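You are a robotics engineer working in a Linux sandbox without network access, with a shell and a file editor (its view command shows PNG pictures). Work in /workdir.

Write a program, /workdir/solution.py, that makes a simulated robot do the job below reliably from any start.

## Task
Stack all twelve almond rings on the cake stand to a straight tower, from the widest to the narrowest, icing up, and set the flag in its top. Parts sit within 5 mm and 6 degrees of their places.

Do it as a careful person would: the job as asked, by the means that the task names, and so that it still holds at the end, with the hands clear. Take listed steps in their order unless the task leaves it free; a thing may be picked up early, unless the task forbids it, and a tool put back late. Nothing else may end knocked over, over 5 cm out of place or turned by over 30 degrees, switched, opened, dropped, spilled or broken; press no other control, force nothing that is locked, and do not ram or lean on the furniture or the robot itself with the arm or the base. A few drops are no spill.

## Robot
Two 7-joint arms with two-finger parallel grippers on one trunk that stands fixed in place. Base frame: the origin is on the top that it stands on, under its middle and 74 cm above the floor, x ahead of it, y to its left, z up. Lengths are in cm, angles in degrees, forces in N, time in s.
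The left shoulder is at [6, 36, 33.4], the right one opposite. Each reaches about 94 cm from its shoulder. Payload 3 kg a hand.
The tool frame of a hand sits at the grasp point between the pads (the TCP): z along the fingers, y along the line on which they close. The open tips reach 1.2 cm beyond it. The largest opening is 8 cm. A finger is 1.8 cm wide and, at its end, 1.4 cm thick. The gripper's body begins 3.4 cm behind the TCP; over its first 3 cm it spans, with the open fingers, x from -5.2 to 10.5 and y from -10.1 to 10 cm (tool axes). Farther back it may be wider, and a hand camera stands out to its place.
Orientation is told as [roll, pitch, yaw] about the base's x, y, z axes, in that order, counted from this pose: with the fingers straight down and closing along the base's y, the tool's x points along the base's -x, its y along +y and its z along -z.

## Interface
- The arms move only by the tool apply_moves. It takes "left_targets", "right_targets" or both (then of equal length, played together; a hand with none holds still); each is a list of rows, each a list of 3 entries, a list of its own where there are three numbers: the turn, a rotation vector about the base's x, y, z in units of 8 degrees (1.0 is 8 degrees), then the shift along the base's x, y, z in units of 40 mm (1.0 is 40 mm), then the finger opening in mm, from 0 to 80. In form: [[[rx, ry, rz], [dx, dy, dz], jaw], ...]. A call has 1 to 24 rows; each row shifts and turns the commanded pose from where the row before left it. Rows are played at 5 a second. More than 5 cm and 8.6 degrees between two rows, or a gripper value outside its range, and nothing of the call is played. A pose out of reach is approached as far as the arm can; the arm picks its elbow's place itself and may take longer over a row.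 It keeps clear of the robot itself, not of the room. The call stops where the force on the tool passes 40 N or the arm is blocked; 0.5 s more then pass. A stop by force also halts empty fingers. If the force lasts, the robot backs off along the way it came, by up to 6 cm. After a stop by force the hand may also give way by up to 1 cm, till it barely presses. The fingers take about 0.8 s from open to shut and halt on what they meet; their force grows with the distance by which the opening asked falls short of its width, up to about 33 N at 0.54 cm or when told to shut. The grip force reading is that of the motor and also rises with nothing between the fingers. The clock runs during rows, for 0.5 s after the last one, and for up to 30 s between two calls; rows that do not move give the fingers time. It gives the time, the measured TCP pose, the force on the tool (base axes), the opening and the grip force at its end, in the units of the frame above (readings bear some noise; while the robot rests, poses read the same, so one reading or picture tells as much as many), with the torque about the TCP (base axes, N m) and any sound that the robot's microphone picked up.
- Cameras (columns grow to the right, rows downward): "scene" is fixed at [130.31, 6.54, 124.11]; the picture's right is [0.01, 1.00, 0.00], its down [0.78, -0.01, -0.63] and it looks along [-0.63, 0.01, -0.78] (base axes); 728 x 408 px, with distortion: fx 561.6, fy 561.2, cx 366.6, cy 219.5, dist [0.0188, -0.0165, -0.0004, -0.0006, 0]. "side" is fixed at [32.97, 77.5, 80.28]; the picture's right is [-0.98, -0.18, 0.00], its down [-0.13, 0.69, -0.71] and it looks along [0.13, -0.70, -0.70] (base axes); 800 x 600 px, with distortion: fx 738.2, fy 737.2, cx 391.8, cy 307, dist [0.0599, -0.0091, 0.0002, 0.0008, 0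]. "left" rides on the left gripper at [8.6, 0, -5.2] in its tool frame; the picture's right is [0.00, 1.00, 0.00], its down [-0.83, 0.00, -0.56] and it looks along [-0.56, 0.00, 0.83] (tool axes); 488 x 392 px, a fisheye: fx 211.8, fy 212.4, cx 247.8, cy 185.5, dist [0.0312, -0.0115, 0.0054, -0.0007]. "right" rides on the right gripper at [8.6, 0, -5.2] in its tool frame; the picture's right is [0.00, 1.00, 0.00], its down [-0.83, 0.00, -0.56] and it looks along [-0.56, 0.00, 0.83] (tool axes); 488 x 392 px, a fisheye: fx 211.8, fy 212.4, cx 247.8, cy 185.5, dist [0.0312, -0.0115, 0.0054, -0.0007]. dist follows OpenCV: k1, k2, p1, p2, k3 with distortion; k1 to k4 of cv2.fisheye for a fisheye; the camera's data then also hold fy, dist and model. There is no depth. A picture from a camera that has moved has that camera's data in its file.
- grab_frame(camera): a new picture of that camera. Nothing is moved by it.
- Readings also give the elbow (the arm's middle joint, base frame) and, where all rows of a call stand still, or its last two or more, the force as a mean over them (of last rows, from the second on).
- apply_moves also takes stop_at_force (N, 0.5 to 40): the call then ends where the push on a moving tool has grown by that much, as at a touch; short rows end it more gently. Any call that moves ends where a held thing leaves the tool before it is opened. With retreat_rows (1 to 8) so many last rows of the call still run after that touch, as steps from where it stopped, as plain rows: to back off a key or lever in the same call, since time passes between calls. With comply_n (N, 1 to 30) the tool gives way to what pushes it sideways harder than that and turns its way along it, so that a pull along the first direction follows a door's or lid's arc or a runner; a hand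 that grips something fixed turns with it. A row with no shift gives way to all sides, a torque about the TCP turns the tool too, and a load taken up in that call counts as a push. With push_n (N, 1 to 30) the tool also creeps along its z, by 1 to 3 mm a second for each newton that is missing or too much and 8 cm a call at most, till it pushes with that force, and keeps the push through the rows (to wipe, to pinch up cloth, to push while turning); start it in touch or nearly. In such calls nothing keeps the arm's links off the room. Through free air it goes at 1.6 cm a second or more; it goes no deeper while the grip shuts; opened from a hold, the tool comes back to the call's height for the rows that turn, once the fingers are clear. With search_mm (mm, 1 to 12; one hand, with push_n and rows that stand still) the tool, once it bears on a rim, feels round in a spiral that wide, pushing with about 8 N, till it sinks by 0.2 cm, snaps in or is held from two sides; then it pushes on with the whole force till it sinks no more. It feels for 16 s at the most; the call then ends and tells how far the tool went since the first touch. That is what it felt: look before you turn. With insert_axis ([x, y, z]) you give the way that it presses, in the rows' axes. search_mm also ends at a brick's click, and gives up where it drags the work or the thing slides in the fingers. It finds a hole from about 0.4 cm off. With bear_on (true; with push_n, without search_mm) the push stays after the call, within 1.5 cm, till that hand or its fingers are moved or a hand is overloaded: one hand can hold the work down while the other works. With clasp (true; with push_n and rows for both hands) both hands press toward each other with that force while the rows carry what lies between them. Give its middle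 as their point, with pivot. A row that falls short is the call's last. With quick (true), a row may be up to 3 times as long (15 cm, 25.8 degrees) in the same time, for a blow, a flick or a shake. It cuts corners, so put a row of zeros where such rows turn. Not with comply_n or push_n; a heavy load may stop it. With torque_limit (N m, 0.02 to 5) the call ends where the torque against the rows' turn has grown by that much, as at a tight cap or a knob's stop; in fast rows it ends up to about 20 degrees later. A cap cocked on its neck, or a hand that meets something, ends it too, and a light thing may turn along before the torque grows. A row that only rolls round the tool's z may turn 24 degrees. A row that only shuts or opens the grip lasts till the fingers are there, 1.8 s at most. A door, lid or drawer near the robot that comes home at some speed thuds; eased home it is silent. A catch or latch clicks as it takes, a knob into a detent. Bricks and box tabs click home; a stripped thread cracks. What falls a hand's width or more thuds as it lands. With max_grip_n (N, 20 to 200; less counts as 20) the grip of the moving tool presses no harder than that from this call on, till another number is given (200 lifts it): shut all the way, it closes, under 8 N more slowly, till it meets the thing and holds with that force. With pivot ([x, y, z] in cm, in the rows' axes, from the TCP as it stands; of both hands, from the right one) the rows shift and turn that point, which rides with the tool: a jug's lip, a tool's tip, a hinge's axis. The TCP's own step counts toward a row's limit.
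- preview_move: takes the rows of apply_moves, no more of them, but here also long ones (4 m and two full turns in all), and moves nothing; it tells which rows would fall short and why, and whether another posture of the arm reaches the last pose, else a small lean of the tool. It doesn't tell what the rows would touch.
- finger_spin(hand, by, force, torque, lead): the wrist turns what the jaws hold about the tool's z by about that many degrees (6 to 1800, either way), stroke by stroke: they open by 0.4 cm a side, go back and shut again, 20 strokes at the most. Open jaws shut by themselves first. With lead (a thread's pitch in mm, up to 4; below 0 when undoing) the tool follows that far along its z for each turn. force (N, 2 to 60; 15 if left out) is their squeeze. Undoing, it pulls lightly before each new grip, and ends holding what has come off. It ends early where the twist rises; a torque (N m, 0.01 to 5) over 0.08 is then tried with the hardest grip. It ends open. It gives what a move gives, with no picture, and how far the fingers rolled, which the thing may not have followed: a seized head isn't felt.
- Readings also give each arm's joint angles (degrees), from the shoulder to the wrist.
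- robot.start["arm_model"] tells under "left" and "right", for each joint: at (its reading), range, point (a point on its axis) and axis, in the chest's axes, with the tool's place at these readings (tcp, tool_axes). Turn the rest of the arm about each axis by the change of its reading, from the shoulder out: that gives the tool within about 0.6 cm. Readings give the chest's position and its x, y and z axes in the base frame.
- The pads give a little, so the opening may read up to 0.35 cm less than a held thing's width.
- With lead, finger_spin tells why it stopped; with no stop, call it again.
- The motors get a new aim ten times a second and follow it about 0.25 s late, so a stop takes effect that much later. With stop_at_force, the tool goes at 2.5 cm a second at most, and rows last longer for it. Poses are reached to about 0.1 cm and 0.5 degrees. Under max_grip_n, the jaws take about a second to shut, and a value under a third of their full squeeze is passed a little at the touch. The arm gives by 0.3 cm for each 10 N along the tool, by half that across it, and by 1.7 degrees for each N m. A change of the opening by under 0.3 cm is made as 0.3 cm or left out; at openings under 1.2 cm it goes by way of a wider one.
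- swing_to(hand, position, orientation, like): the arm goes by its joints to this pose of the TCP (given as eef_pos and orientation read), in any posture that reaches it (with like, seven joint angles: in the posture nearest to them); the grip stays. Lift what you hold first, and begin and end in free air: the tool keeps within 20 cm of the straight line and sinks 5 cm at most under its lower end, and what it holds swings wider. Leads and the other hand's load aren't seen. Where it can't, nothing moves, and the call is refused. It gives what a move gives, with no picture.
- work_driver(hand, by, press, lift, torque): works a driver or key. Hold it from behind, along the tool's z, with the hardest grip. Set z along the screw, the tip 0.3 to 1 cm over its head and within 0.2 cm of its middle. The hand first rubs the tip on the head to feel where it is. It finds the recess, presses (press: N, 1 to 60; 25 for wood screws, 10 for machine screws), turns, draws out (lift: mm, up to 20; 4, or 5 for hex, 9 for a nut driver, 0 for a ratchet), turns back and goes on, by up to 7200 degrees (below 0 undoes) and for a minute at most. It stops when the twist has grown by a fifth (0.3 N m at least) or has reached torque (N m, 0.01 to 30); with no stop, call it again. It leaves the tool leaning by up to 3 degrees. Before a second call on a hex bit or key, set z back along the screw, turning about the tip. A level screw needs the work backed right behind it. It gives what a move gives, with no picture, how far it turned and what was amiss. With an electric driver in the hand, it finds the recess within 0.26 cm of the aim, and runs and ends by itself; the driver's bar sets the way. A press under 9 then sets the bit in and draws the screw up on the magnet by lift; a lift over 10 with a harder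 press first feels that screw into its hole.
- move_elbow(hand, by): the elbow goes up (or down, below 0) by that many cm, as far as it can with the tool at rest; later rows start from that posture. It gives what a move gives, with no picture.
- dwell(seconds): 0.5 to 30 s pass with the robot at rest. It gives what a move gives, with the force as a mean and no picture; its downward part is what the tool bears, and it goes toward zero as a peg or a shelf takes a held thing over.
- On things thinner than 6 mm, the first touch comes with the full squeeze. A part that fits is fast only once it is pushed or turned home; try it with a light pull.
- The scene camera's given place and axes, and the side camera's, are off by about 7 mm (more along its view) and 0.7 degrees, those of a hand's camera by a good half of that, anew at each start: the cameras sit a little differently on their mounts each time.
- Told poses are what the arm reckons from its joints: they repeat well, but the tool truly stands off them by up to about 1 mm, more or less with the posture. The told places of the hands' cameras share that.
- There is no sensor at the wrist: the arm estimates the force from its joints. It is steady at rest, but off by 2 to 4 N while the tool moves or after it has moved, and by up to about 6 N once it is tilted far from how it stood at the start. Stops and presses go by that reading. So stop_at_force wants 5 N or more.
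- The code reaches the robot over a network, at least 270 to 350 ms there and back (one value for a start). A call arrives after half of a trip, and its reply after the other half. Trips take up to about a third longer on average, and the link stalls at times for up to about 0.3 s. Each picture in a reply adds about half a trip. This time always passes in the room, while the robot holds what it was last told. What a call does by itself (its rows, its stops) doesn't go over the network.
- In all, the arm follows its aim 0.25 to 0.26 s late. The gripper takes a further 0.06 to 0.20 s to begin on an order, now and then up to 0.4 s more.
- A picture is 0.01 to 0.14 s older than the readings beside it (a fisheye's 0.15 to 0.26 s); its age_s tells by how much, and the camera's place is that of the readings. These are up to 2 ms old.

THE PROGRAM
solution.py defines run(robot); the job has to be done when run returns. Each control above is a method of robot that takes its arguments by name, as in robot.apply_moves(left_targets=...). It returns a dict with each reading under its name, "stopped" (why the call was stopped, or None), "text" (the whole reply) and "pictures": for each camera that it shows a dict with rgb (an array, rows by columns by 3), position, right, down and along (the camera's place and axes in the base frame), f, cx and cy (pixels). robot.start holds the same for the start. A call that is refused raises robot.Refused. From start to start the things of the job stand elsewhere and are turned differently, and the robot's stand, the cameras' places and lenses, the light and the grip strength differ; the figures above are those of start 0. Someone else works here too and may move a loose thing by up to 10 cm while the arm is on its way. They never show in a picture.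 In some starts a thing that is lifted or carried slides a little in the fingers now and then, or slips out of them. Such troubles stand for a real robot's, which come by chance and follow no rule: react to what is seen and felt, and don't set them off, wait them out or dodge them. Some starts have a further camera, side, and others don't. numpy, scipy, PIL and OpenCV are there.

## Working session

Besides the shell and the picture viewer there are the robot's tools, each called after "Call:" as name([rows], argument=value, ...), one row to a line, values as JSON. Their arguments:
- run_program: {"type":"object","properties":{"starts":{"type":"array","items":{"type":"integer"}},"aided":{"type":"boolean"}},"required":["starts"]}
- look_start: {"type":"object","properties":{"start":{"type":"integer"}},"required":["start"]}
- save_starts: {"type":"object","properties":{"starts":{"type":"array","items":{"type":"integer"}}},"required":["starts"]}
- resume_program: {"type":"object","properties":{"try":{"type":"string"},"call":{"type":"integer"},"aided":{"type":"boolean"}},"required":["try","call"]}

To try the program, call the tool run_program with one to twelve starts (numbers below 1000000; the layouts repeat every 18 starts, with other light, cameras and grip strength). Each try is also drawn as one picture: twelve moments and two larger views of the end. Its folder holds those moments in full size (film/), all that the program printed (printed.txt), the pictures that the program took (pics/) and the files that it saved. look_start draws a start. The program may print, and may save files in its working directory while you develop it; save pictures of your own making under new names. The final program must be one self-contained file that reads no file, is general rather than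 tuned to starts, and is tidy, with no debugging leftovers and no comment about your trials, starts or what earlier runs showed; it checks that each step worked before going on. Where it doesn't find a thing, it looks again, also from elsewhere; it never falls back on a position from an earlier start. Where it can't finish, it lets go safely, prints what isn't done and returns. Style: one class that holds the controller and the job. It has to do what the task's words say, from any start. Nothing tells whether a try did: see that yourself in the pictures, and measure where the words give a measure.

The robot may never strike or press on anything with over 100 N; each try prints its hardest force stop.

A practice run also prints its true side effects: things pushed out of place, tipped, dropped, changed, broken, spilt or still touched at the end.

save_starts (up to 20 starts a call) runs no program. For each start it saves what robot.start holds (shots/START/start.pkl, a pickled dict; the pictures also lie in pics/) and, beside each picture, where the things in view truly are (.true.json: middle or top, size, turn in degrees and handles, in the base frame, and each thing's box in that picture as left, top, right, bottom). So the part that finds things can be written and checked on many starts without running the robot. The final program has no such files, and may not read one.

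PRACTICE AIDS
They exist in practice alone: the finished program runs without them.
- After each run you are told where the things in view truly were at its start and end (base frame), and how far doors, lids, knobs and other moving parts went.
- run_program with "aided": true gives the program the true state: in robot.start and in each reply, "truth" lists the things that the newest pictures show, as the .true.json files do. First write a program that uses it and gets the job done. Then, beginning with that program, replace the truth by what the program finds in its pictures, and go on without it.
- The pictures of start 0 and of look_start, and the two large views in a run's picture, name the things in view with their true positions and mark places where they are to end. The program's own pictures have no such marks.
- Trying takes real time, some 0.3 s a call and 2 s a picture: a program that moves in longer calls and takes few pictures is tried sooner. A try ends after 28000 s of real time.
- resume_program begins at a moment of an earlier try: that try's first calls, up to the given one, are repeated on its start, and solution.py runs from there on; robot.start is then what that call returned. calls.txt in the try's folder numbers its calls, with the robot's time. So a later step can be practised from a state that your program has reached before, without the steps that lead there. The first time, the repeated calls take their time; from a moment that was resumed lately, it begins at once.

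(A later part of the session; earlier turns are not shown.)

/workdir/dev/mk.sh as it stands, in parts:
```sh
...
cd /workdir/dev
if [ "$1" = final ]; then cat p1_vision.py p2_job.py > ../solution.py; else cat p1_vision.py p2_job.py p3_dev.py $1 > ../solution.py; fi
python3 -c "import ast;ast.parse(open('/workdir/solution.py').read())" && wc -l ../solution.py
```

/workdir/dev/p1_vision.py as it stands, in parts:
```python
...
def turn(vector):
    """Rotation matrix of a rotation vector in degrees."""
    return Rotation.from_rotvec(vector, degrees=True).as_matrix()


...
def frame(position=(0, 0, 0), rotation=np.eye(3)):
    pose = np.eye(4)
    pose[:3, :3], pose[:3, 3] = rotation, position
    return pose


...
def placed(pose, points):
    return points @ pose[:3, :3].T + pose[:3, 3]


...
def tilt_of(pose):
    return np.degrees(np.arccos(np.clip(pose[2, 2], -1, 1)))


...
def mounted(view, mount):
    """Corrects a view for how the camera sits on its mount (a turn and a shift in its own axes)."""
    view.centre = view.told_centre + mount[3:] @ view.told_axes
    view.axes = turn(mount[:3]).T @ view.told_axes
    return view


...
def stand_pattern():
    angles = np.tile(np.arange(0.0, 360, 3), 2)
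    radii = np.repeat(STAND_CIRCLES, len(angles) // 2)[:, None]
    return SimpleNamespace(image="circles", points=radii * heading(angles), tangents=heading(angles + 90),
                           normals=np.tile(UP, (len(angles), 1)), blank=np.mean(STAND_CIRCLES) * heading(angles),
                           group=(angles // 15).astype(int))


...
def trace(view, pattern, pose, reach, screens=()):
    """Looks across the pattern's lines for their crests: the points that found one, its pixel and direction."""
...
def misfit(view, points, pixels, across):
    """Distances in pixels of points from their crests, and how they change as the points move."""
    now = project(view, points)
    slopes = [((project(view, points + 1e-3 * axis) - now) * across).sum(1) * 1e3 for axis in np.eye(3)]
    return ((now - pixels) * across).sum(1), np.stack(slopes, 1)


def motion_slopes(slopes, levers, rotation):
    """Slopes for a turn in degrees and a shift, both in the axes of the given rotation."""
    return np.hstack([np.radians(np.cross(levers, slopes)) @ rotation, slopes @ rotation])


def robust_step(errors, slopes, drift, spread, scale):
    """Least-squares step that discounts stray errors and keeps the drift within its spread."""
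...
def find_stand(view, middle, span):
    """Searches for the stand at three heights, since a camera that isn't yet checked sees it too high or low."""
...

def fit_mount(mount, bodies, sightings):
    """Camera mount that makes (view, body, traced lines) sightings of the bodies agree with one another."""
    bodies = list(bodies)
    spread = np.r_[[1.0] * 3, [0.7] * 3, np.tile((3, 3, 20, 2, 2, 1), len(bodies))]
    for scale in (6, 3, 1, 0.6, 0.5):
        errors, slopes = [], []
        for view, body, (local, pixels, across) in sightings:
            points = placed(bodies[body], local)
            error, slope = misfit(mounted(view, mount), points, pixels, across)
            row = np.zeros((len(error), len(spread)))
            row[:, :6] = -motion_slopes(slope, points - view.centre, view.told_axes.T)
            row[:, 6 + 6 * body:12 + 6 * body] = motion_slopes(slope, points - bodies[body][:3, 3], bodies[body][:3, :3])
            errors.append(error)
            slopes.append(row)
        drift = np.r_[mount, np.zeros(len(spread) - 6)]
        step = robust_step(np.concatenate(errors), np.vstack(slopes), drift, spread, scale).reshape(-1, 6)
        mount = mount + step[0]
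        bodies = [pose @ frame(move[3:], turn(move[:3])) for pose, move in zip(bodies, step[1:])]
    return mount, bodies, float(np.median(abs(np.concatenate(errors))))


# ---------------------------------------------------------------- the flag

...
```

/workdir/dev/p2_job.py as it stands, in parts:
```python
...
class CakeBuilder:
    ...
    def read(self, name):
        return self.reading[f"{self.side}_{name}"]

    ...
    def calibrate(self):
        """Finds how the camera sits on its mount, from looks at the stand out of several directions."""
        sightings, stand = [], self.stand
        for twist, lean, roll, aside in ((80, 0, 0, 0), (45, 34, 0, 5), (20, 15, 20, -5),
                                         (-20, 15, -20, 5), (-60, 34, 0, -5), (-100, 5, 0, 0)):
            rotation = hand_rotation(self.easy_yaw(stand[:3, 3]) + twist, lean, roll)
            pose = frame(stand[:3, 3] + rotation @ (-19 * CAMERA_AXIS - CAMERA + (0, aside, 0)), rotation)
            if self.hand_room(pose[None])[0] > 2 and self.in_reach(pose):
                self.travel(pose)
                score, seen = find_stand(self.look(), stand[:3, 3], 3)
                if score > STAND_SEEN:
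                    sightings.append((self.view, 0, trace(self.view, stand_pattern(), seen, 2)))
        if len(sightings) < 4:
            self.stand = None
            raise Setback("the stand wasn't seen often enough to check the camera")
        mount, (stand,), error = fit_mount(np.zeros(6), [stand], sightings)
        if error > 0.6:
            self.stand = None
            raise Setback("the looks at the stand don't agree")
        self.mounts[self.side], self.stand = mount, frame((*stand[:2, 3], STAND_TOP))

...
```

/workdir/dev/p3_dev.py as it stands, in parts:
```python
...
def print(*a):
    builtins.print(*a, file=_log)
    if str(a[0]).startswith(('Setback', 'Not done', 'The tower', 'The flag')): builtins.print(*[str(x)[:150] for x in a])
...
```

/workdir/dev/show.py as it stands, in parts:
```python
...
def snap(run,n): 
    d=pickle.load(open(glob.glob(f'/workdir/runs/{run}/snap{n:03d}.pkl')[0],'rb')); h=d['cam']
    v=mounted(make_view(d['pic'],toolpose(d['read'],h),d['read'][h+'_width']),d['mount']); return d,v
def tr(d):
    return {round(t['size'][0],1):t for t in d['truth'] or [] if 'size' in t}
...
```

View /workdir/runs/049_start9/film.png

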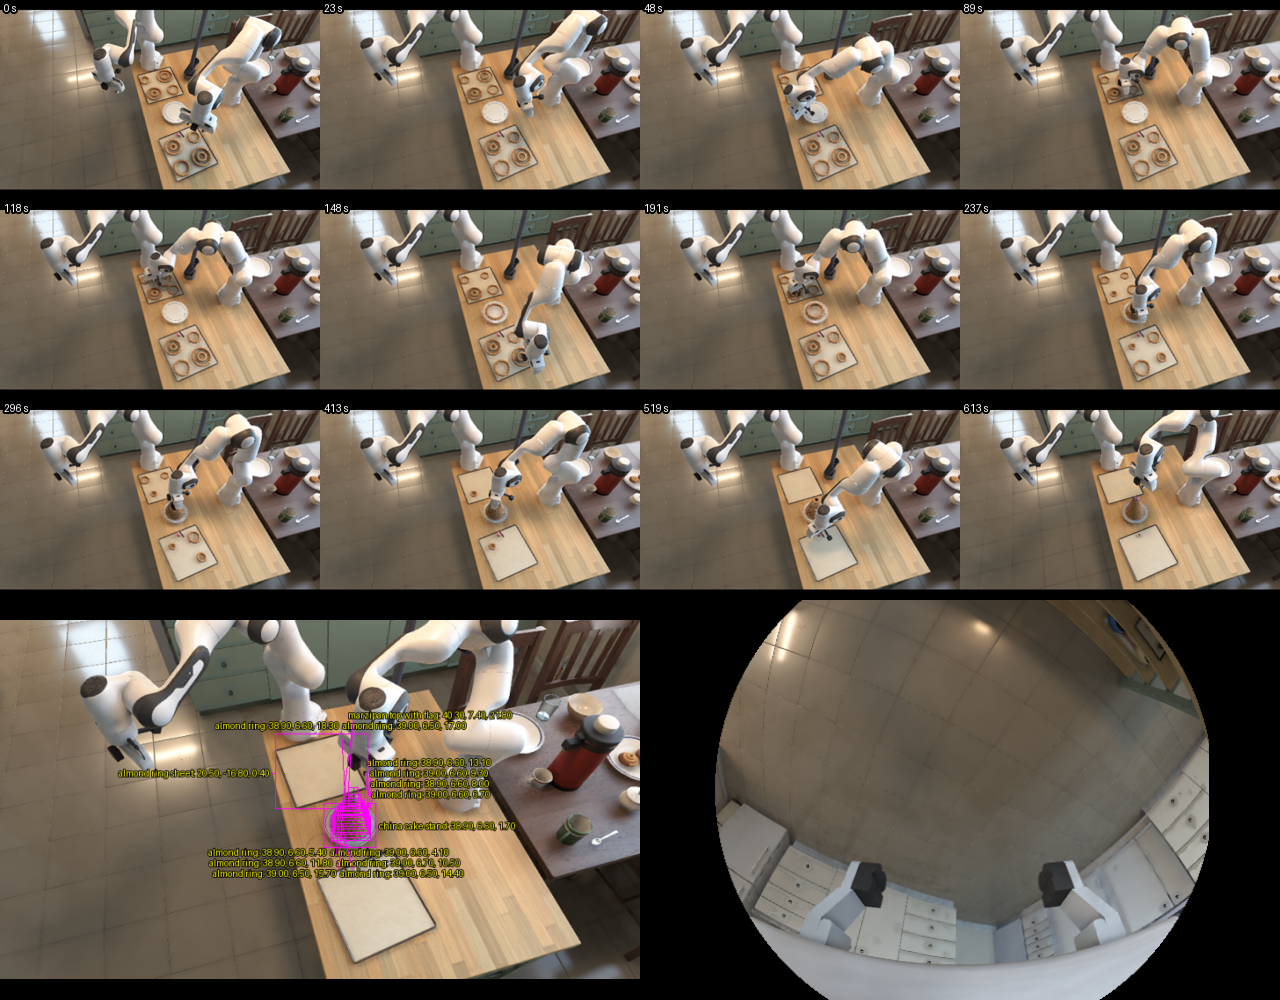

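```bash
cd /workdir; cat dev/show.py; grep -n "snap" runs/049_start9/log.txt | tail -14; echo; grep -n -B12 -A22 "isn't in the fingers" runs/049_start20/log.txt | cut -c1-170 | head -70; echo; sed -n 1,50p runs/049_start19/log.txt | cut -c1-200 | grep -v "mv#"
```

```text
from t6 import *
import sys
def snap(run,n): 
    d=pickle.load(open(glob.glob(f'/workdir/runs/{run}/snap{n:03d}.pkl')[0],'rb')); h=d['cam']
    v=mounted(make_view(d['pic'],toolpose(d['read'],h),d['read'][h+'_width']),d['mount']); return d,v
def tr(d):
    return {round(t['size'][0],1):t for t in d['truth'] or [] if 'size' in t}
def draw(d,v,items=(),scale=2):
    im=cv2.resize(d['pic']['rgb'][...,::-1],None,fx=scale,fy=scale,interpolation=cv2.INTER_CUBIC).copy()
    for P,col in items:
        for x,y in (project(v,P)+.5)*scale-.5: cv2.circle(im,(int(round(x)),int(round(y))),1,col,-1)
    return im
if __name__=='__main__':
    ims=[draw(*snap(sys.argv[1],int(n)),scale=2 if len(sys.argv)<5 else 1) for n in sys.argv[2:]]
    k=2 if len(ims)<3 else 3
    while len(ims)>k and len(ims)%k: ims.append(ims[0]*0)
    cv2.imwrite('../my/show.png',np.vstack([np.hstack(ims[i:i+k]) for i in range(0,len(ims),k)]))
402:      snap 78 ['measure_flag', 'look_at']
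404:      snap 79 ['measure_flag', 'look_at']
407:      snap 80 ['pick_flag', 'see_marzipan']
430:      snap 81 ['see_held_flag', 'see_marzipan']
436:      snap 82 ['see_held_flag', 'see_marzipan']
447:      snap 83 ['check_tower', 'look_down_at']
452:      snap 84 ['search', 'look_down_at']
455:      snap 85 ['measure_flag', 'look_at']
457:      snap 86 ['measure_flag', 'look_at']
459:      snap 87 ['pick_flag', 'see_marzipan']
464:      snap 88 ['see_held_flag', 'see_marzipan']
467:      snap 89 ['see_held_flag', 'see_marzipan']
475:      snap 90 ['measure_flag', 'look_at']
477:      snap 91 ['measure_flag', 'look_at']

202-      mv#150 t242 5 [20.71, -8.72, 1.91] [0.2, 0.2, -156.3] w 2.38 0.1 F [0.7, -0.2, 3.1] q [35, 32, 30, 137, -48, 21, -50] pv 0
203-      mv#151 t244 4 [20.71, -8.72, 1.92] [0.2, 0.2, -156.2] w 1.65 6.9 F [0.5, -0.4, 3.2] q [35, 32, 30, 137, -48, 21, -50] pv 0
204-      TRUE 10.0 [19.0, -4.9, 1.1] -> [19.1, -4.9, 4.0] tilt 0 yaw -125.0
205-      mv#152 t246 4 [20.75, -8.68, 4.9] [0.3, 0.1, -156.2] w 1.65 6.2 F [-0.8, -0.8, -0.4] q [30, 27, 35, 139, -42, 23, -54] pv 0
206-      snap 40 ['pick_ring', 'see_held_ring']
207-    see_held_ring refit_ring 0.85 (array([19.26, -4.91,  4.11]), np.float64(0.2))
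208-    see_held_ring find_ring 0.85 (array([19.26, -4.91,  4.11]), np.float64(0.2))
209-      TRUE 10.0 [19.1, -4.9, 4.0] -> [37.8, 6.5, 11.4] tilt 4 yaw -87.0
210-      mv#155 t252 14 [41.34, 4.38, 12.9] [0.5, 0.0, -120.1] w 1.62 5.4 F [-0.5, -1.2, -0.3] q [0, 12, 40, 142, -16, 29, -67] pv 1
211-      snap 41 ['carry_to', 'see_held_ring']
212-    see_held_ring refit_ring 0.23 (array([37.81,  6.73, 12.27]), np.float64(2.2))
213-    see_held_ring find_ring 0.32 (array([38.4 ,  5.37, 11.95]), np.float64(8.3))
214:Setback: the 10.0 cm ring isn't in the fingers.
215-      TRUE 10.0 [37.8, 6.5, 11.4] -> [37.8, 6.5, 13.4] tilt 4 yaw -87.0
216-      mv#157 t255 3 [41.34, 4.35, 14.84] [0.5, 0.0, -120.1] w 1.6 5.7 F [1.1, -1.1, -1.0] q [-1, 8, 42, 143, -11, 31, -71] pv 0
217-      TRUE 10.0 [37.8, 6.5, 13.4] -> [37.8, 6.5, 11.4] tilt 4 yaw -87.0
218-      mv#159 t257 4 [41.35, 4.33, 12.82] [0.5, 0.0, -120.1] w 1.6 5.7 F [-0.6, 0.1, 2.1] q [0, 12, 40, 142, -16, 29, -67] pv 1
219-      snap 42 ['carry_to', 'see_held_ring']
220-    see_held_ring refit_ring 0.28 (array([37.55,  6.68, 12.03]), np.float64(2.8))
221-    see_held_ring find_ring 0.31 (array([37.93,  3.92, 12.1 ]), np.float64(11.6))
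222:Setback: the 10.0 cm ring isn't in the fingers.
223-      TRUE 10.0 [37.8, 6.5, 11.4] -> [37.8, 6.5, 13.4] tilt 4 yaw -87.0
224-      mv#161 t260 3 [41.39, 4.37, 14.82] [0.5, 0.0, -120.1] w 1.6 5.3 F [0.3, -0.1, 0.8] q [-1, 8, 42, 142, -11, 31, -71] pv 0
225-      TRUE 10.0 [37.8, 6.5, 13.4] -> [19.0, -4.8, 3.5] tilt 4 yaw -123.0
226-      mv#162 t264 14 [20.67, -8.67, 4.93] [0.3, 0.0, -156.1] w 1.6 5.4 F [0.2, 0.5, -0.4] q [29, 28, 37, 139, -44, 24, -53] pv 0
227-      TRUE 10.0 [19.0, -4.8, 3.5] -> [19.1, -4.9, 1.1] tilt 0 yaw -123.0
228-   !! 266.1 stopped in row 9 (left hand): the force on the tool changed by as much as was asked; the commanded pose now lies on the row's line, as far along as the to
229-      mv#163 t266 9 [20.74, -8.73, 2.22] [0.4, 0.4, -156.2] w 1.62 5.2 F [0.1, -1.2, 2.6] q [33, 32, 31, 137, -49, 22, -49] pv 0
230-      mv#164 t268 4 [20.74, -8.73, 2.22] [0.4, 0.4, -156.2] w 2.4 0.1 F [0.2, -1.1, 2.4] q [33, 32, 31, 137, -49, 22, -49] pv 0
231-      mv#165 t269 3 [20.71, -8.74, 8.22] [0.4, 0.4, -156.2] w 2.4 0.1 F [-0.6, 0.7, -1.4] q [24, 23, 43, 141, -37, 26, -58] pv 0
232-      mv#167 t273 12 [38.22, 0.24, 19.16] [0.1, 20.3, -87.9] w 2.4 0.0 F [-0.5, -1.3, 0.2] q [18, 11, 35, 127, -20, 62, -23] pv 1
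233-      snap 43 ['check_tower', 'look_down_at']
234-    check_tower find_ring 0.98 (array([37.99,  6.47,  9.19]), np.float64(1.1))
235-    check_tower find_ring 0.66 (array([38.  ,  6.25, 10.68]), np.float64(15.7))
236-The 10.8 cm ring sits 0.07 cm and 1.1 degrees off its place.
237-== ring 10.0
238-      mv#170 t278 11 [21.69, -10.78, 22.17] [0.1, 20.3, -67.0] w 2.4 0.1 F [2.3, 0.1, 1.2] q [30, 13, 42, 120, -7, 70, 10] pv 1
239-      snap 44 ['search', 'look_down_at']
240-      seen 10.0(19.2,-4.9) 9.2(50.2,26.7) 8.4(21.4,-29.1) 7.6(10.3,-18.2) 6.8(61.9,35.0) 6.0(30.3,-15.4) 5.2(61.2,15.0) | stand [38.   6.5] | flag (array([51.8, 16.8,
241-      mv#173 t282 7 [15.43, -6.61, 11.07] [0.3, 0.3, -66.2] w 2.4 0.1 F [0.6, -0.8, -0.6] q [33, 10, 42, 149, -16, 25, 23] pv 1
242-      snap 45 ['pick_ring', 'approach_ring']
243-      seen 10.0(19.3,-4.9) 9.2(50.2,26.7) 8.4(21.4,-29.1) 7.6(10.3,-18.2) 6.8(61.9,35.0) 6.0(30.3,-15.4) 5.2(61.2,15.0) | stand [38.   6.5] | flag (array([51.8, 16.8,
244-      mv#176 t286 6 [15.52, -6.57, 3.31] [0.1, 0.0, -66.1] w 2.4 0.0 F [-0.1, -1.7, 0.0] q [46, 24, 24, 145, -38, 16, 40] pv 1

      snap 0 ['next_step', 'survey']
    note_all find_stand 0.26 (array([57.42, 31.54,  3.43]), np.float64(0.0))
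      seen 13.2(58.9,33.5) 11.6(58.4,14.0) 10.8(69.7,23.2) 6.8(58.9,33.3) 5.2(58.4,14.1) | stand False | flag (array([48.6, 15.5,  2. ]), 51, 0.01)
      snap 1 ['next_step', 'survey']
    note_all find_stand 1.0 (array([37.08,  6.42,  2.89]), np.float64(0.0))
      seen 13.2(58.9,33.5) 11.6(58.4,14.0) 10.8(69.7,23.2) 6.8(58.9,33.3) 5.2(58.4,14.1) | stand [37.1  6.4] | flag (array([48.6, 15.5,  2. ]), 51, 0.01)
      snap 2 ['search', 'look_down_at']
      seen 13.2(58.9,33.5) 11.6(58.4,14.0) 10.8(69.7,23.2) 10.0(19.1,-1.1) 7.6(9.6,-13.2) 6.8(58.9,33.3) 5.2(58.2,14.5) | stand [37.1  6.4] | flag (array([49.1, 16.2,  2. ]), 51, 0.23)
      snap 3 ['search', 'look_down_at']
      seen 13.2(59.0,34.2) 11.6(58.4,14.0) 10.8(69.8,23.9) 10.0(19.1,-1.1) 9.2(47.1,26.3) 7.6(9.6,-13.2) 6.8(58.9,34.1) 5.2(58.4,14.7) | stand [37.1  6.4] | flag (array([49.1, 16.2,  2. ]), 51, 0.23)
      snap 4 ['search', 'look_down_at']
      seen 13.2(59.0,34.2) 11.6(58.4,14.0) 10.8(69.8,23.9) 10.0(19.1,-1.1) 9.2(47.1,26.3) 7.6(9.6,-13.2) 6.8(58.9,34.1) 5.2(58.4,14.7) | stand [37.1  6.4] | flag (array([49.1, 16.2,  2. ]), 51, 0.23)
      snap 5 ['search', 'look_down_at']
      seen 14.0(9.0,-13.7) 13.2(59.0,34.2) 12.4(28.8,-13.0) 11.6(58.4,14.0) 10.8(69.8,23.9) 10.0(18.7,-1.5) 9.2(47.1,26.3) 8.4(18.5,-25.7) 7.6(9.1,-13.7) 6.8(58.9,34.1) 6.0(28.7,-13.0) 5.2(58.4,14.7) 
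      snap 6 ['calibrate', 'calibrate']
    calibrate find_stand 1.0 (array([36.38,  6.75,  3.31]), np.float64(0.0))
      snap 7 ['calibrate', 'calibrate']
    calibrate find_stand 0.99 (array([36.56,  7.12,  3.79]), np.float64(0.0))
      snap 8 ['calibrate', 'calibrate']
    calibrate find_stand 0.97 (array([36.74,  7.33,  3.33]), np.float64(0.0))
      snap 9 ['calibrate', 'calibrate']
    calibrate find_stand 0.97 (array([37.21,  7.45,  3.63]), np.float64(0.0))
      snap 10 ['calibrate', 'calibrate']
    calibrate find_stand 0.99 (array([37.43,  7.19,  3.61]), np.float64(0.0))
      snap 11 ['calibrate', 'calibrate']
    calibrate find_stand 0.98 (array([37.7 ,  6.82,  3.41]), np.float64(0.0))
Setback: the looks at the stand don't agree.
      snap 12 ['next_step', 'survey']
    note_all find_stand 1.0 (array([37.71,  6.91,  3.39]), np.float64(0.0))
      seen 14.0(9.0,-13.7) 13.2(59.0,34.2) 12.4(28.8,-13.0) 11.6(58.4,14.0) 10.8(69.8,23.9) 10.0(18.7,-1.5) 9.2(47.1,26.3) 8.4(18.5,-25.7) 7.6(9.1,-13.7) 6.8(58.9,34.1) 6.0(28.7,-13.0) 5.2(58.4,14.7) 
      snap 13 ['next_step', 'survey']
      seen 14.0(9.0,-13.7) 13.2(59.0,34.2) 12.4(28.8,-13.0) 11.6(58.4,14.0) 10.8(69.8,23.9) 10.0(18.7,-1.5) 9.2(47.1,26.3) 8.4(18.5,-25.7) 7.6(9.1,-13.7) 6.8(58.9,34.1) 6.0(28.7,-13.0) 5.2(58.4,14.7) 
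      snap 14 ['calibrate', 'calibrate']
    calibrate find_stand 1.0 (array([36.37,  6.76,  3.32]), np.float64(0.0))
```

```bash
cd /workdir/dev; cat t6.py | head -30; python3 show.py 049_start20 40 41; cp ../my/show.png ../my/show_a.png; python3 show.py 049_start9 81 82;  cp ../my/show.png ../my/show_b.png; sed -n 50,75p ../runs/049_start19/log.txt | cut -c1-200 | grep -v "mv#"
```

```text
from p1_vision import *
import pickle, json, time, glob
def toolpose(d,h): return frame(d[h+'_eef_pos'],Rotation.from_euler('xyz',d[h+'_orientation'],degrees=True).as_matrix()@TOOL_DOWN)
def truth(i):
    T={}
    for f in glob.glob(f'/workdir/shots/{i}/pics/*.true.json'):
        for t in json.load(open(f))['things']: T[t['size'][0]]=t
    return T
if __name__=='__main__':
  for i in range(18):
    d=pickle.load(open(f'/workdir/shots/{i}/start.pkl','rb')); T=truth(i); h='right' if i==12 else 'left'
    t0=time.time(); v=make_view(d['pictures'][h],toolpose(d,h),8)
    plane=frame((*d[h+'_eef_pos'][:2],1.7)); m,st=plane_map(v,v.icing,plane,36); line=''
    for D in DIAMETERS:
        g=ring_guesses(m,st,plane,D,2); q,p,sz=max([(*fit_ring(v,D,p),sz) for sz,p in g],key=lambda f:f[0])
        e=np.linalg.norm(p[:2,3]-T[D]['centre'][:2])
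        line+=' %s%.2f/%02d'%('*' if e<1.5 else ' ',q,sz*1000)
    q,p=find_stand(v,plane[:2,3],30)
    line+=' st %.2f %.1f'%(q,np.linalg.norm(p[:2,3]-T[19.0]['centre'][:2]))
    for c,o in pink_blobs(v):
        p,e=fit_marzipan([(v,o)],frame((*c[:2],1.97)),(9,9,.01)); R,sc=fit_cloth([v],p[:3,3],True)
        line+=' | z%.1f e%.1f d%.1f yaw%+d s%.2f'%(c[2],e,np.linalg.norm(p[:2,3]-(T[6.5]['centre']-1.65*heading(T[6.5]['yaw']))[:2]),wrapped(bearing(R[:,0])-T[6.5]['yaw']),sc)
    print(i,line,'%.1fs'%(time.time()-t0))
    calibrate find_stand 1.0 (array([36.37,  6.76,  3.32]), np.float64(0.0))
      snap 15 ['calibrate', 'calibrate']
    calibrate find_stand 0.99 (array([36.54,  7.1 ,  3.79]), np.float64(0.0))
      snap 16 ['calibrate', 'calibrate']
    calibrate find_stand 0.98 (array([36.74,  7.32,  3.35]), np.float64(0.0))
      snap 17 ['calibrate', 'calibrate']
    calibrate find_stand 0.99 (array([37.2 ,  7.43,  3.61]), np.float64(0.0))
      snap 18 ['calibrate', 'calibrate']
    calibrate find_stand 1.0 (array([37.42,  7.2 ,  3.62]), np.float64(0.0))
      snap 19 ['calibrate', 'calibrate']
    calibrate find_stand 0.93 (array([37.7 ,  6.83,  3.4 ]), np.float64(0.0))
mount [ 0.13  0.63 -0.09 -0.11  0.61  0.27]
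== ring 14.0
      snap 20 ['pick_ring', 'approach_ring']
      seen 14.0(9.4,-14.2) 13.2(59.0,34.2) 12.4(28.8,-13.0) 11.6(58.4,14.0) 10.8(69.8,23.9) 10.0(18.7,-1.5) 9.2(47.1,26.3) 8.4(19.1,-26.4) 7.6(9.5,-14.2) 6.8(58.9,34.1) 6.0(28.7,-13.0) 5.2(58.4,14.7) 
      snap 21 ['pick_ring', 'approach_ring']
    approach_ring refit_ring 0.94 (array([  9.43, -14.25,   1.09]), np.float64(0.2))
      TRUE 7.6 [9.5, -14.3, 1.1] -> [9.1, -14.4, 1.0] tilt 0 yaw -18.0
```

View /workdir/my/show_a.png

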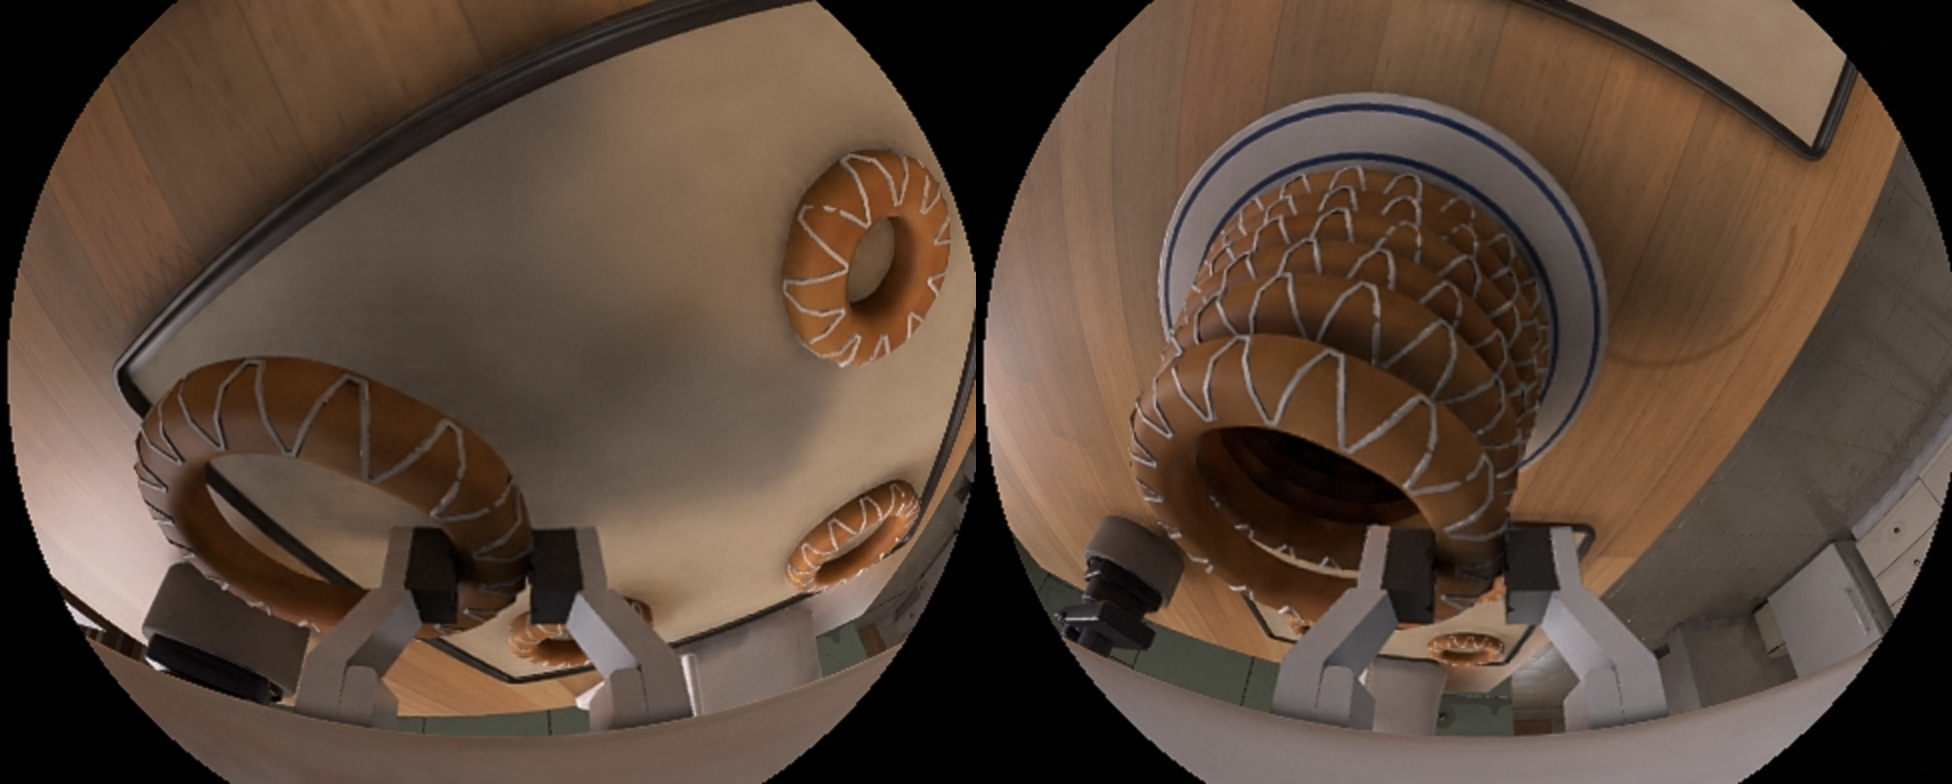

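View /workdir/my/show_b.png

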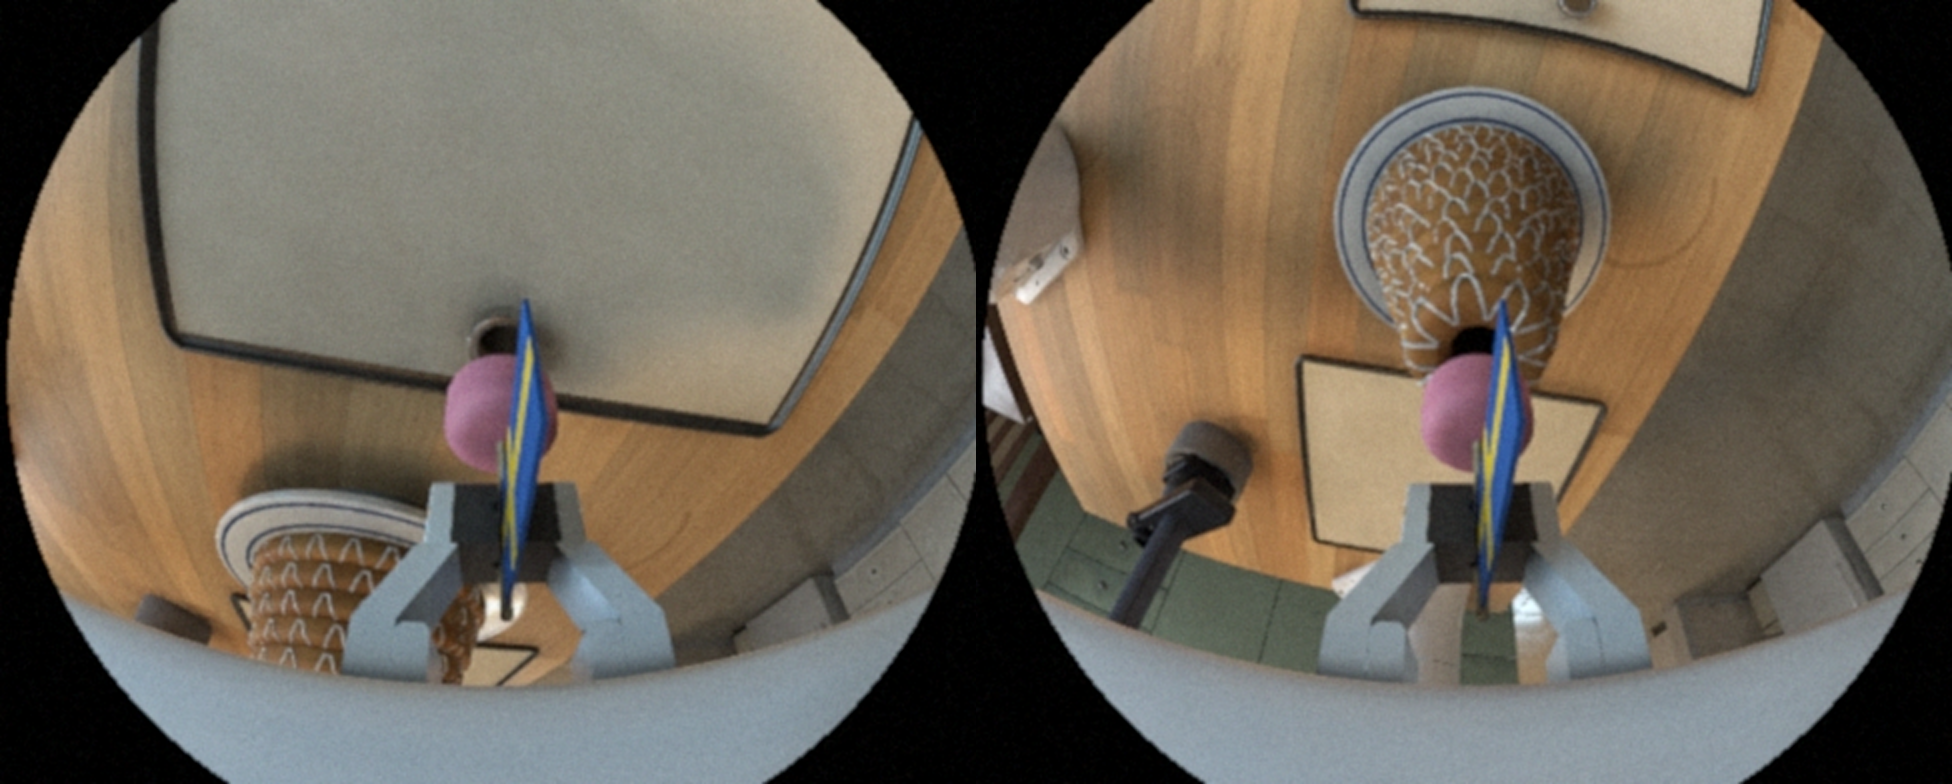

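```bash
cd /workdir/dev; cat > t24.py <<'E'
from show import *
import re
for run in sorted(glob.glob('/workdir/runs/049_*')+glob.glob('/workdir/runs/038_*')):
    run=run.split('/')[-1]; S=[]
    for n in range(22):
        d,v=snap(run,n)
        if d['tag'][-1]=='calibrate' and len(S)<6:
            v=mounted(v,np.zeros(6)); sc,seen=find_stand(v,d['stand'][:3,3],3); S.append((v,0,trace(v,stand_pattern(),seen,2))); st=d['stand']
    m,b,e=fit_mount(np.zeros(6),[st],S)
    errs=[]
    for v,_,(l,p,a) in S:
        er,_s=misfit(mounted(v,m),placed(b[0],l),p,a); errs.append('%.2f/%.2f'%(np.median(abs(er)),np.median(er)))
    print(run,m.round(2),b[0][:3,3].round(2),'tilt %.2f'%tilt_of(b[0]),round(e,2),errs)
E
timeout 500 python3 t24.py
```

```text
038_start10 [ 0.01 -0.02  0.36  0.04 -0.42 -0.48] [37.18  6.86  3.34] tilt 0.22 0.11 ['0.15/0.04', '0.10/0.04', '0.15/0.12', '0.09/-0.02', '0.10/-0.06', '0.11/-0.05']
038_start11 [ 0.31  0.25  0.11 -0.11 -0.25  0.01] [38.19  5.47  3.4 ] tilt 0.06 0.11 ['0.19/0.19', '0.10/0.08', '0.10/0.09', '0.17/0.16', '0.18/0.18', '0.21/0.20']
038_start13 [ 0.09  0.13 -0.32 -0.03 -0.42  0.23] [36.05 11.85  3.36] tilt 0.11 0.12 ['0.14/0.07', '0.12/0.02', '0.11/0.05', '0.11/0.07', '0.09/0.05', '0.11/-0.01']
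038_start15 [-0.21 -0.16 -0.46  0.   -0.39 -0.42] [38.19  7.5   3.4 ] tilt 0.20 0.1 ['0.09/0.03', '0.13/0.02', '0.08/0.06', '0.11/0.04', '0.11/0.09', '0.10/0.06']
038_start16 [-0.27 -0.09 -0.15 -0.02  0.13  0.51] [39.47  8.42  3.34] tilt 0.10 0.1 ['0.23/0.23', '0.10/0.07', '0.13/0.09', '0.11/0.08', '0.15/0.14', '0.12/0.11']
038_start9 [-0.5   0.36  0.38 -0.2   0.57  0.53] [38.76  6.64  3.42] tilt 0.25 0.13 ['0.20/0.07', '0.09/-0.04', '0.24/0.06', '0.10/0.02', '0.12/0.03', '0.10/-0.08']
049_start17 [-0.41 -0.12 -0.03 -0.16 -0.07 -0.01] [37.    6.75  3.31] tilt 0.14 0.09 ['0.09/0.02', '0.07/0.03', '0.07/0.03', '0.09/0.00', '0.11/-0.01', '0.12/-0.05']
049_start19 [ 0.11  0.69 -0.06 -0.13  0.61  0.25] [37.03  6.79  3.38] tilt 0.09 1.8 ['0.58/0.58', '0.59/0.59', '0.51/0.51', '0.52/0.52', '0.58/0.58', '0.67/0.67']
049_start20 [ 0.11 -0.05 -0.34  0.05 -0.41  0.63] [37.97  6.48  3.43] tilt 0.09 0.11 ['2.43/2.43', '2.32/2.32', '2.29/2.29', '2.30/2.30', '2.36/2.36', '2.49/2.49']
049_start21 [-0.32  0.06 -0.64  0.24 -0.04 -0.32] [37.16  6.65  3.39] tilt 0.09 0.55 ['0.30/0.30', '0.32/0.32', '0.30/0.30', '0.30/0.30', '0.30/0.30', '0.36/0.35']
049_start30 [-0.1   0.03 -0.34  0.08  0.15  1.27] [ 35.93 -12.78   3.42] tilt 0.04 0.3 ['6.06/6.06', '5.94/5.94', '6.11/6.11', '6.06/6.06', '5.86/5.86', '6.10/6.10']
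049_start9 [-0.58  0.42  0.2  -0.22  0.54  0.58] [38.75  6.64  3.38] tilt 0.17 0.1 ['0.10/-0.01', '0.09/0.06', '0.08/0.02', '0.11/0.01', '0.10/0.05', '0.11/-0.07']
```

```bash
cd /workdir/dev; python3 - <<'E'
s=open('p1_vision.py').read()
a=s.index('def fit_mount'); b=s.index('# ---------------------------------------------------------------- the flag')
s=s[:a]+'''def fit_mount(stand, sightings):
    """The camera's mount and the stand's pose that make (view, traced circles) sightings agree, and the error left."""
    mount, spread = np.zeros(6), np.array([1, 1, 1, 0.7, 0.7, 0.7, 3, 3, 0.001, 2, 2, 1])
    for scale in (6, 3, 1, 0.6, 0.5, 0.5):
        errors, slopes = [], []
        for view, (local, pixels, across) in sightings:
            points = placed(stand, local)
            error, slope = misfit(mounted(view, mount), points, pixels, across)
            errors.append(error)
            slopes.append(np.hstack([-motion_slopes(slope, points - view.centre, view.told_axes.T),
                                     motion_slopes(slope, points - stand[:3, 3], stand[:3, :3])]))
        errors = np.concatenate(errors)
        step = robust_step(errors, np.vstack(slopes), np.r_[mount, np.zeros(6)], spread, scale)
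        mount, stand = mount + step[:6], stand @ frame(step[9:], turn(step[6:9]))
    return mount, stand, float(np.median(abs(errors)))


'''+s[b:]
open('p1_vision.py','w').write(s)
s=open('p2_job.py').read()
s=s.replace("sightings.append((self.view, 0, trace(","sightings.append((self.view, trace(").replace("mount, (stand,), error = fit_mount(np.zeros(6), [stand], sightings)","mount, stand, error = fit_mount(stand, sightings)")
open('p2_job.py','w').write(s)
E
cat > t24.py <<'E'
from show import *
import re
for run in sorted(glob.glob('/workdir/runs/049_*')+glob.glob('/workdir/runs/038_*')):
    run=run.split('/')[-1]; S=[]
    for n in range(22):
        d,v=snap(run,n)
        if d['tag'][-1]=='calibrate' and len(S)<6:
            v=mounted(v,np.zeros(6)); sc,seen=find_stand(v,d['stand'][:3,3],3); S.append((v,trace(v,stand_pattern(),seen,2))); st=d['stand']; T=tr(d).get(19.0,{}).get('centre')
    m,b,e=fit_mount(st,S)
    errs=[]
    for v,(l,p,a) in S:
        er,_s=misfit(mounted(v,m),placed(b,l),p,a); errs.append('%.2f'%(np.median(abs(er))))
    print(run,m.round(2),b[:3,3].round(2),T,'tilt %.2f'%tilt_of(b),round(e,2),errs)
E
timeout 500 python3 t24.py
```

```text
038_start10 [ 0.   -0.01  0.36  0.04 -0.42 -0.51] [37.18  6.86  3.35] [37.1, 6.7, 1.7] tilt 0.22 0.12 ['0.14', '0.10', '0.13', '0.09', '0.12', '0.11']
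038_start11 [ 0.3   0.26  0.11 -0.11 -0.26  0.04] [38.19  5.47  3.39] [38.3, 5.6, 1.7] tilt 0.06 0.1 ['0.08', '0.11', '0.11', '0.11', '0.10', '0.08']
038_start13 [ 0.09  0.13 -0.32 -0.03 -0.42  0.24] [36.05 11.86  3.35] [36.2, 11.7, 1.7] tilt 0.11 0.11 ['0.12', '0.12', '0.11', '0.10', '0.07', '0.10']
038_start15 [-0.21 -0.16 -0.46  0.   -0.4  -0.41] [38.19  7.5   3.39] [38.2, 7.4, 1.7] tilt 0.20 0.1 ['0.08', '0.13', '0.08', '0.11', '0.09', '0.11']
038_start16 [-0.28 -0.08 -0.15 -0.02  0.13  0.5 ] [39.47  8.42  3.34] [39.6, 8.4, 1.7] tilt 0.11 0.09 ['0.16', '0.09', '0.09', '0.09', '0.09', '0.07']
038_start9 [-0.48  0.36  0.39 -0.2   0.58  0.52] [38.76  6.64  3.42] [38.9, 6.6, 1.7] tilt 0.24 0.13 ['0.20', '0.09', '0.25', '0.10', '0.11', '0.10']
049_start17 [-0.4  -0.1  -0.01 -0.16 -0.04 -0.16] [36.99  6.74  3.36] [37.1, 6.7, 1.7] tilt 0.13 0.12 ['0.08', '0.11', '0.10', '0.10', '0.22', '0.16']
049_start19 [ 0.12  0.67 -0.09 -0.12  0.6   0.34] [37.04  6.8   3.35] [37.1, 6.7, 1.7] tilt 0.10 0.12 ['0.18', '0.21', '0.09', '0.09', '0.10', '0.13']
049_start20 [ 0.08 -0.05 -0.34  0.05 -0.43  0.66] [37.97  6.48  3.42] [37.8, 6.5, 1.7] tilt 0.09 0.09 ['0.09', '0.11', '0.12', '0.08', '0.08', '0.05']
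049_start21 [-0.33  0.06 -0.64  0.24 -0.05 -0.23] [37.16  6.66  3.36] [37.1, 6.7, 1.7] tilt 0.10 0.13 ['0.11', '0.14', '0.11', '0.16', '0.13', '0.13']
049_start30 [-0.07  0.01 -0.35  0.08  0.15  1.33] [ 35.93 -12.79   3.4 ] [36.0, -12.7, 1.7] tilt 0.03 0.1 ['0.10', '0.20', '0.12', '0.10', '0.09', '0.07']
049_start9 [-0.57  0.42  0.2  -0.22  0.54  0.57] [38.75  6.64  3.38] [38.9, 6.6, 1.7] tilt 0.17 0.09 ['0.09', '0.09', '0.08', '0.11', '0.09', '0.12']
```

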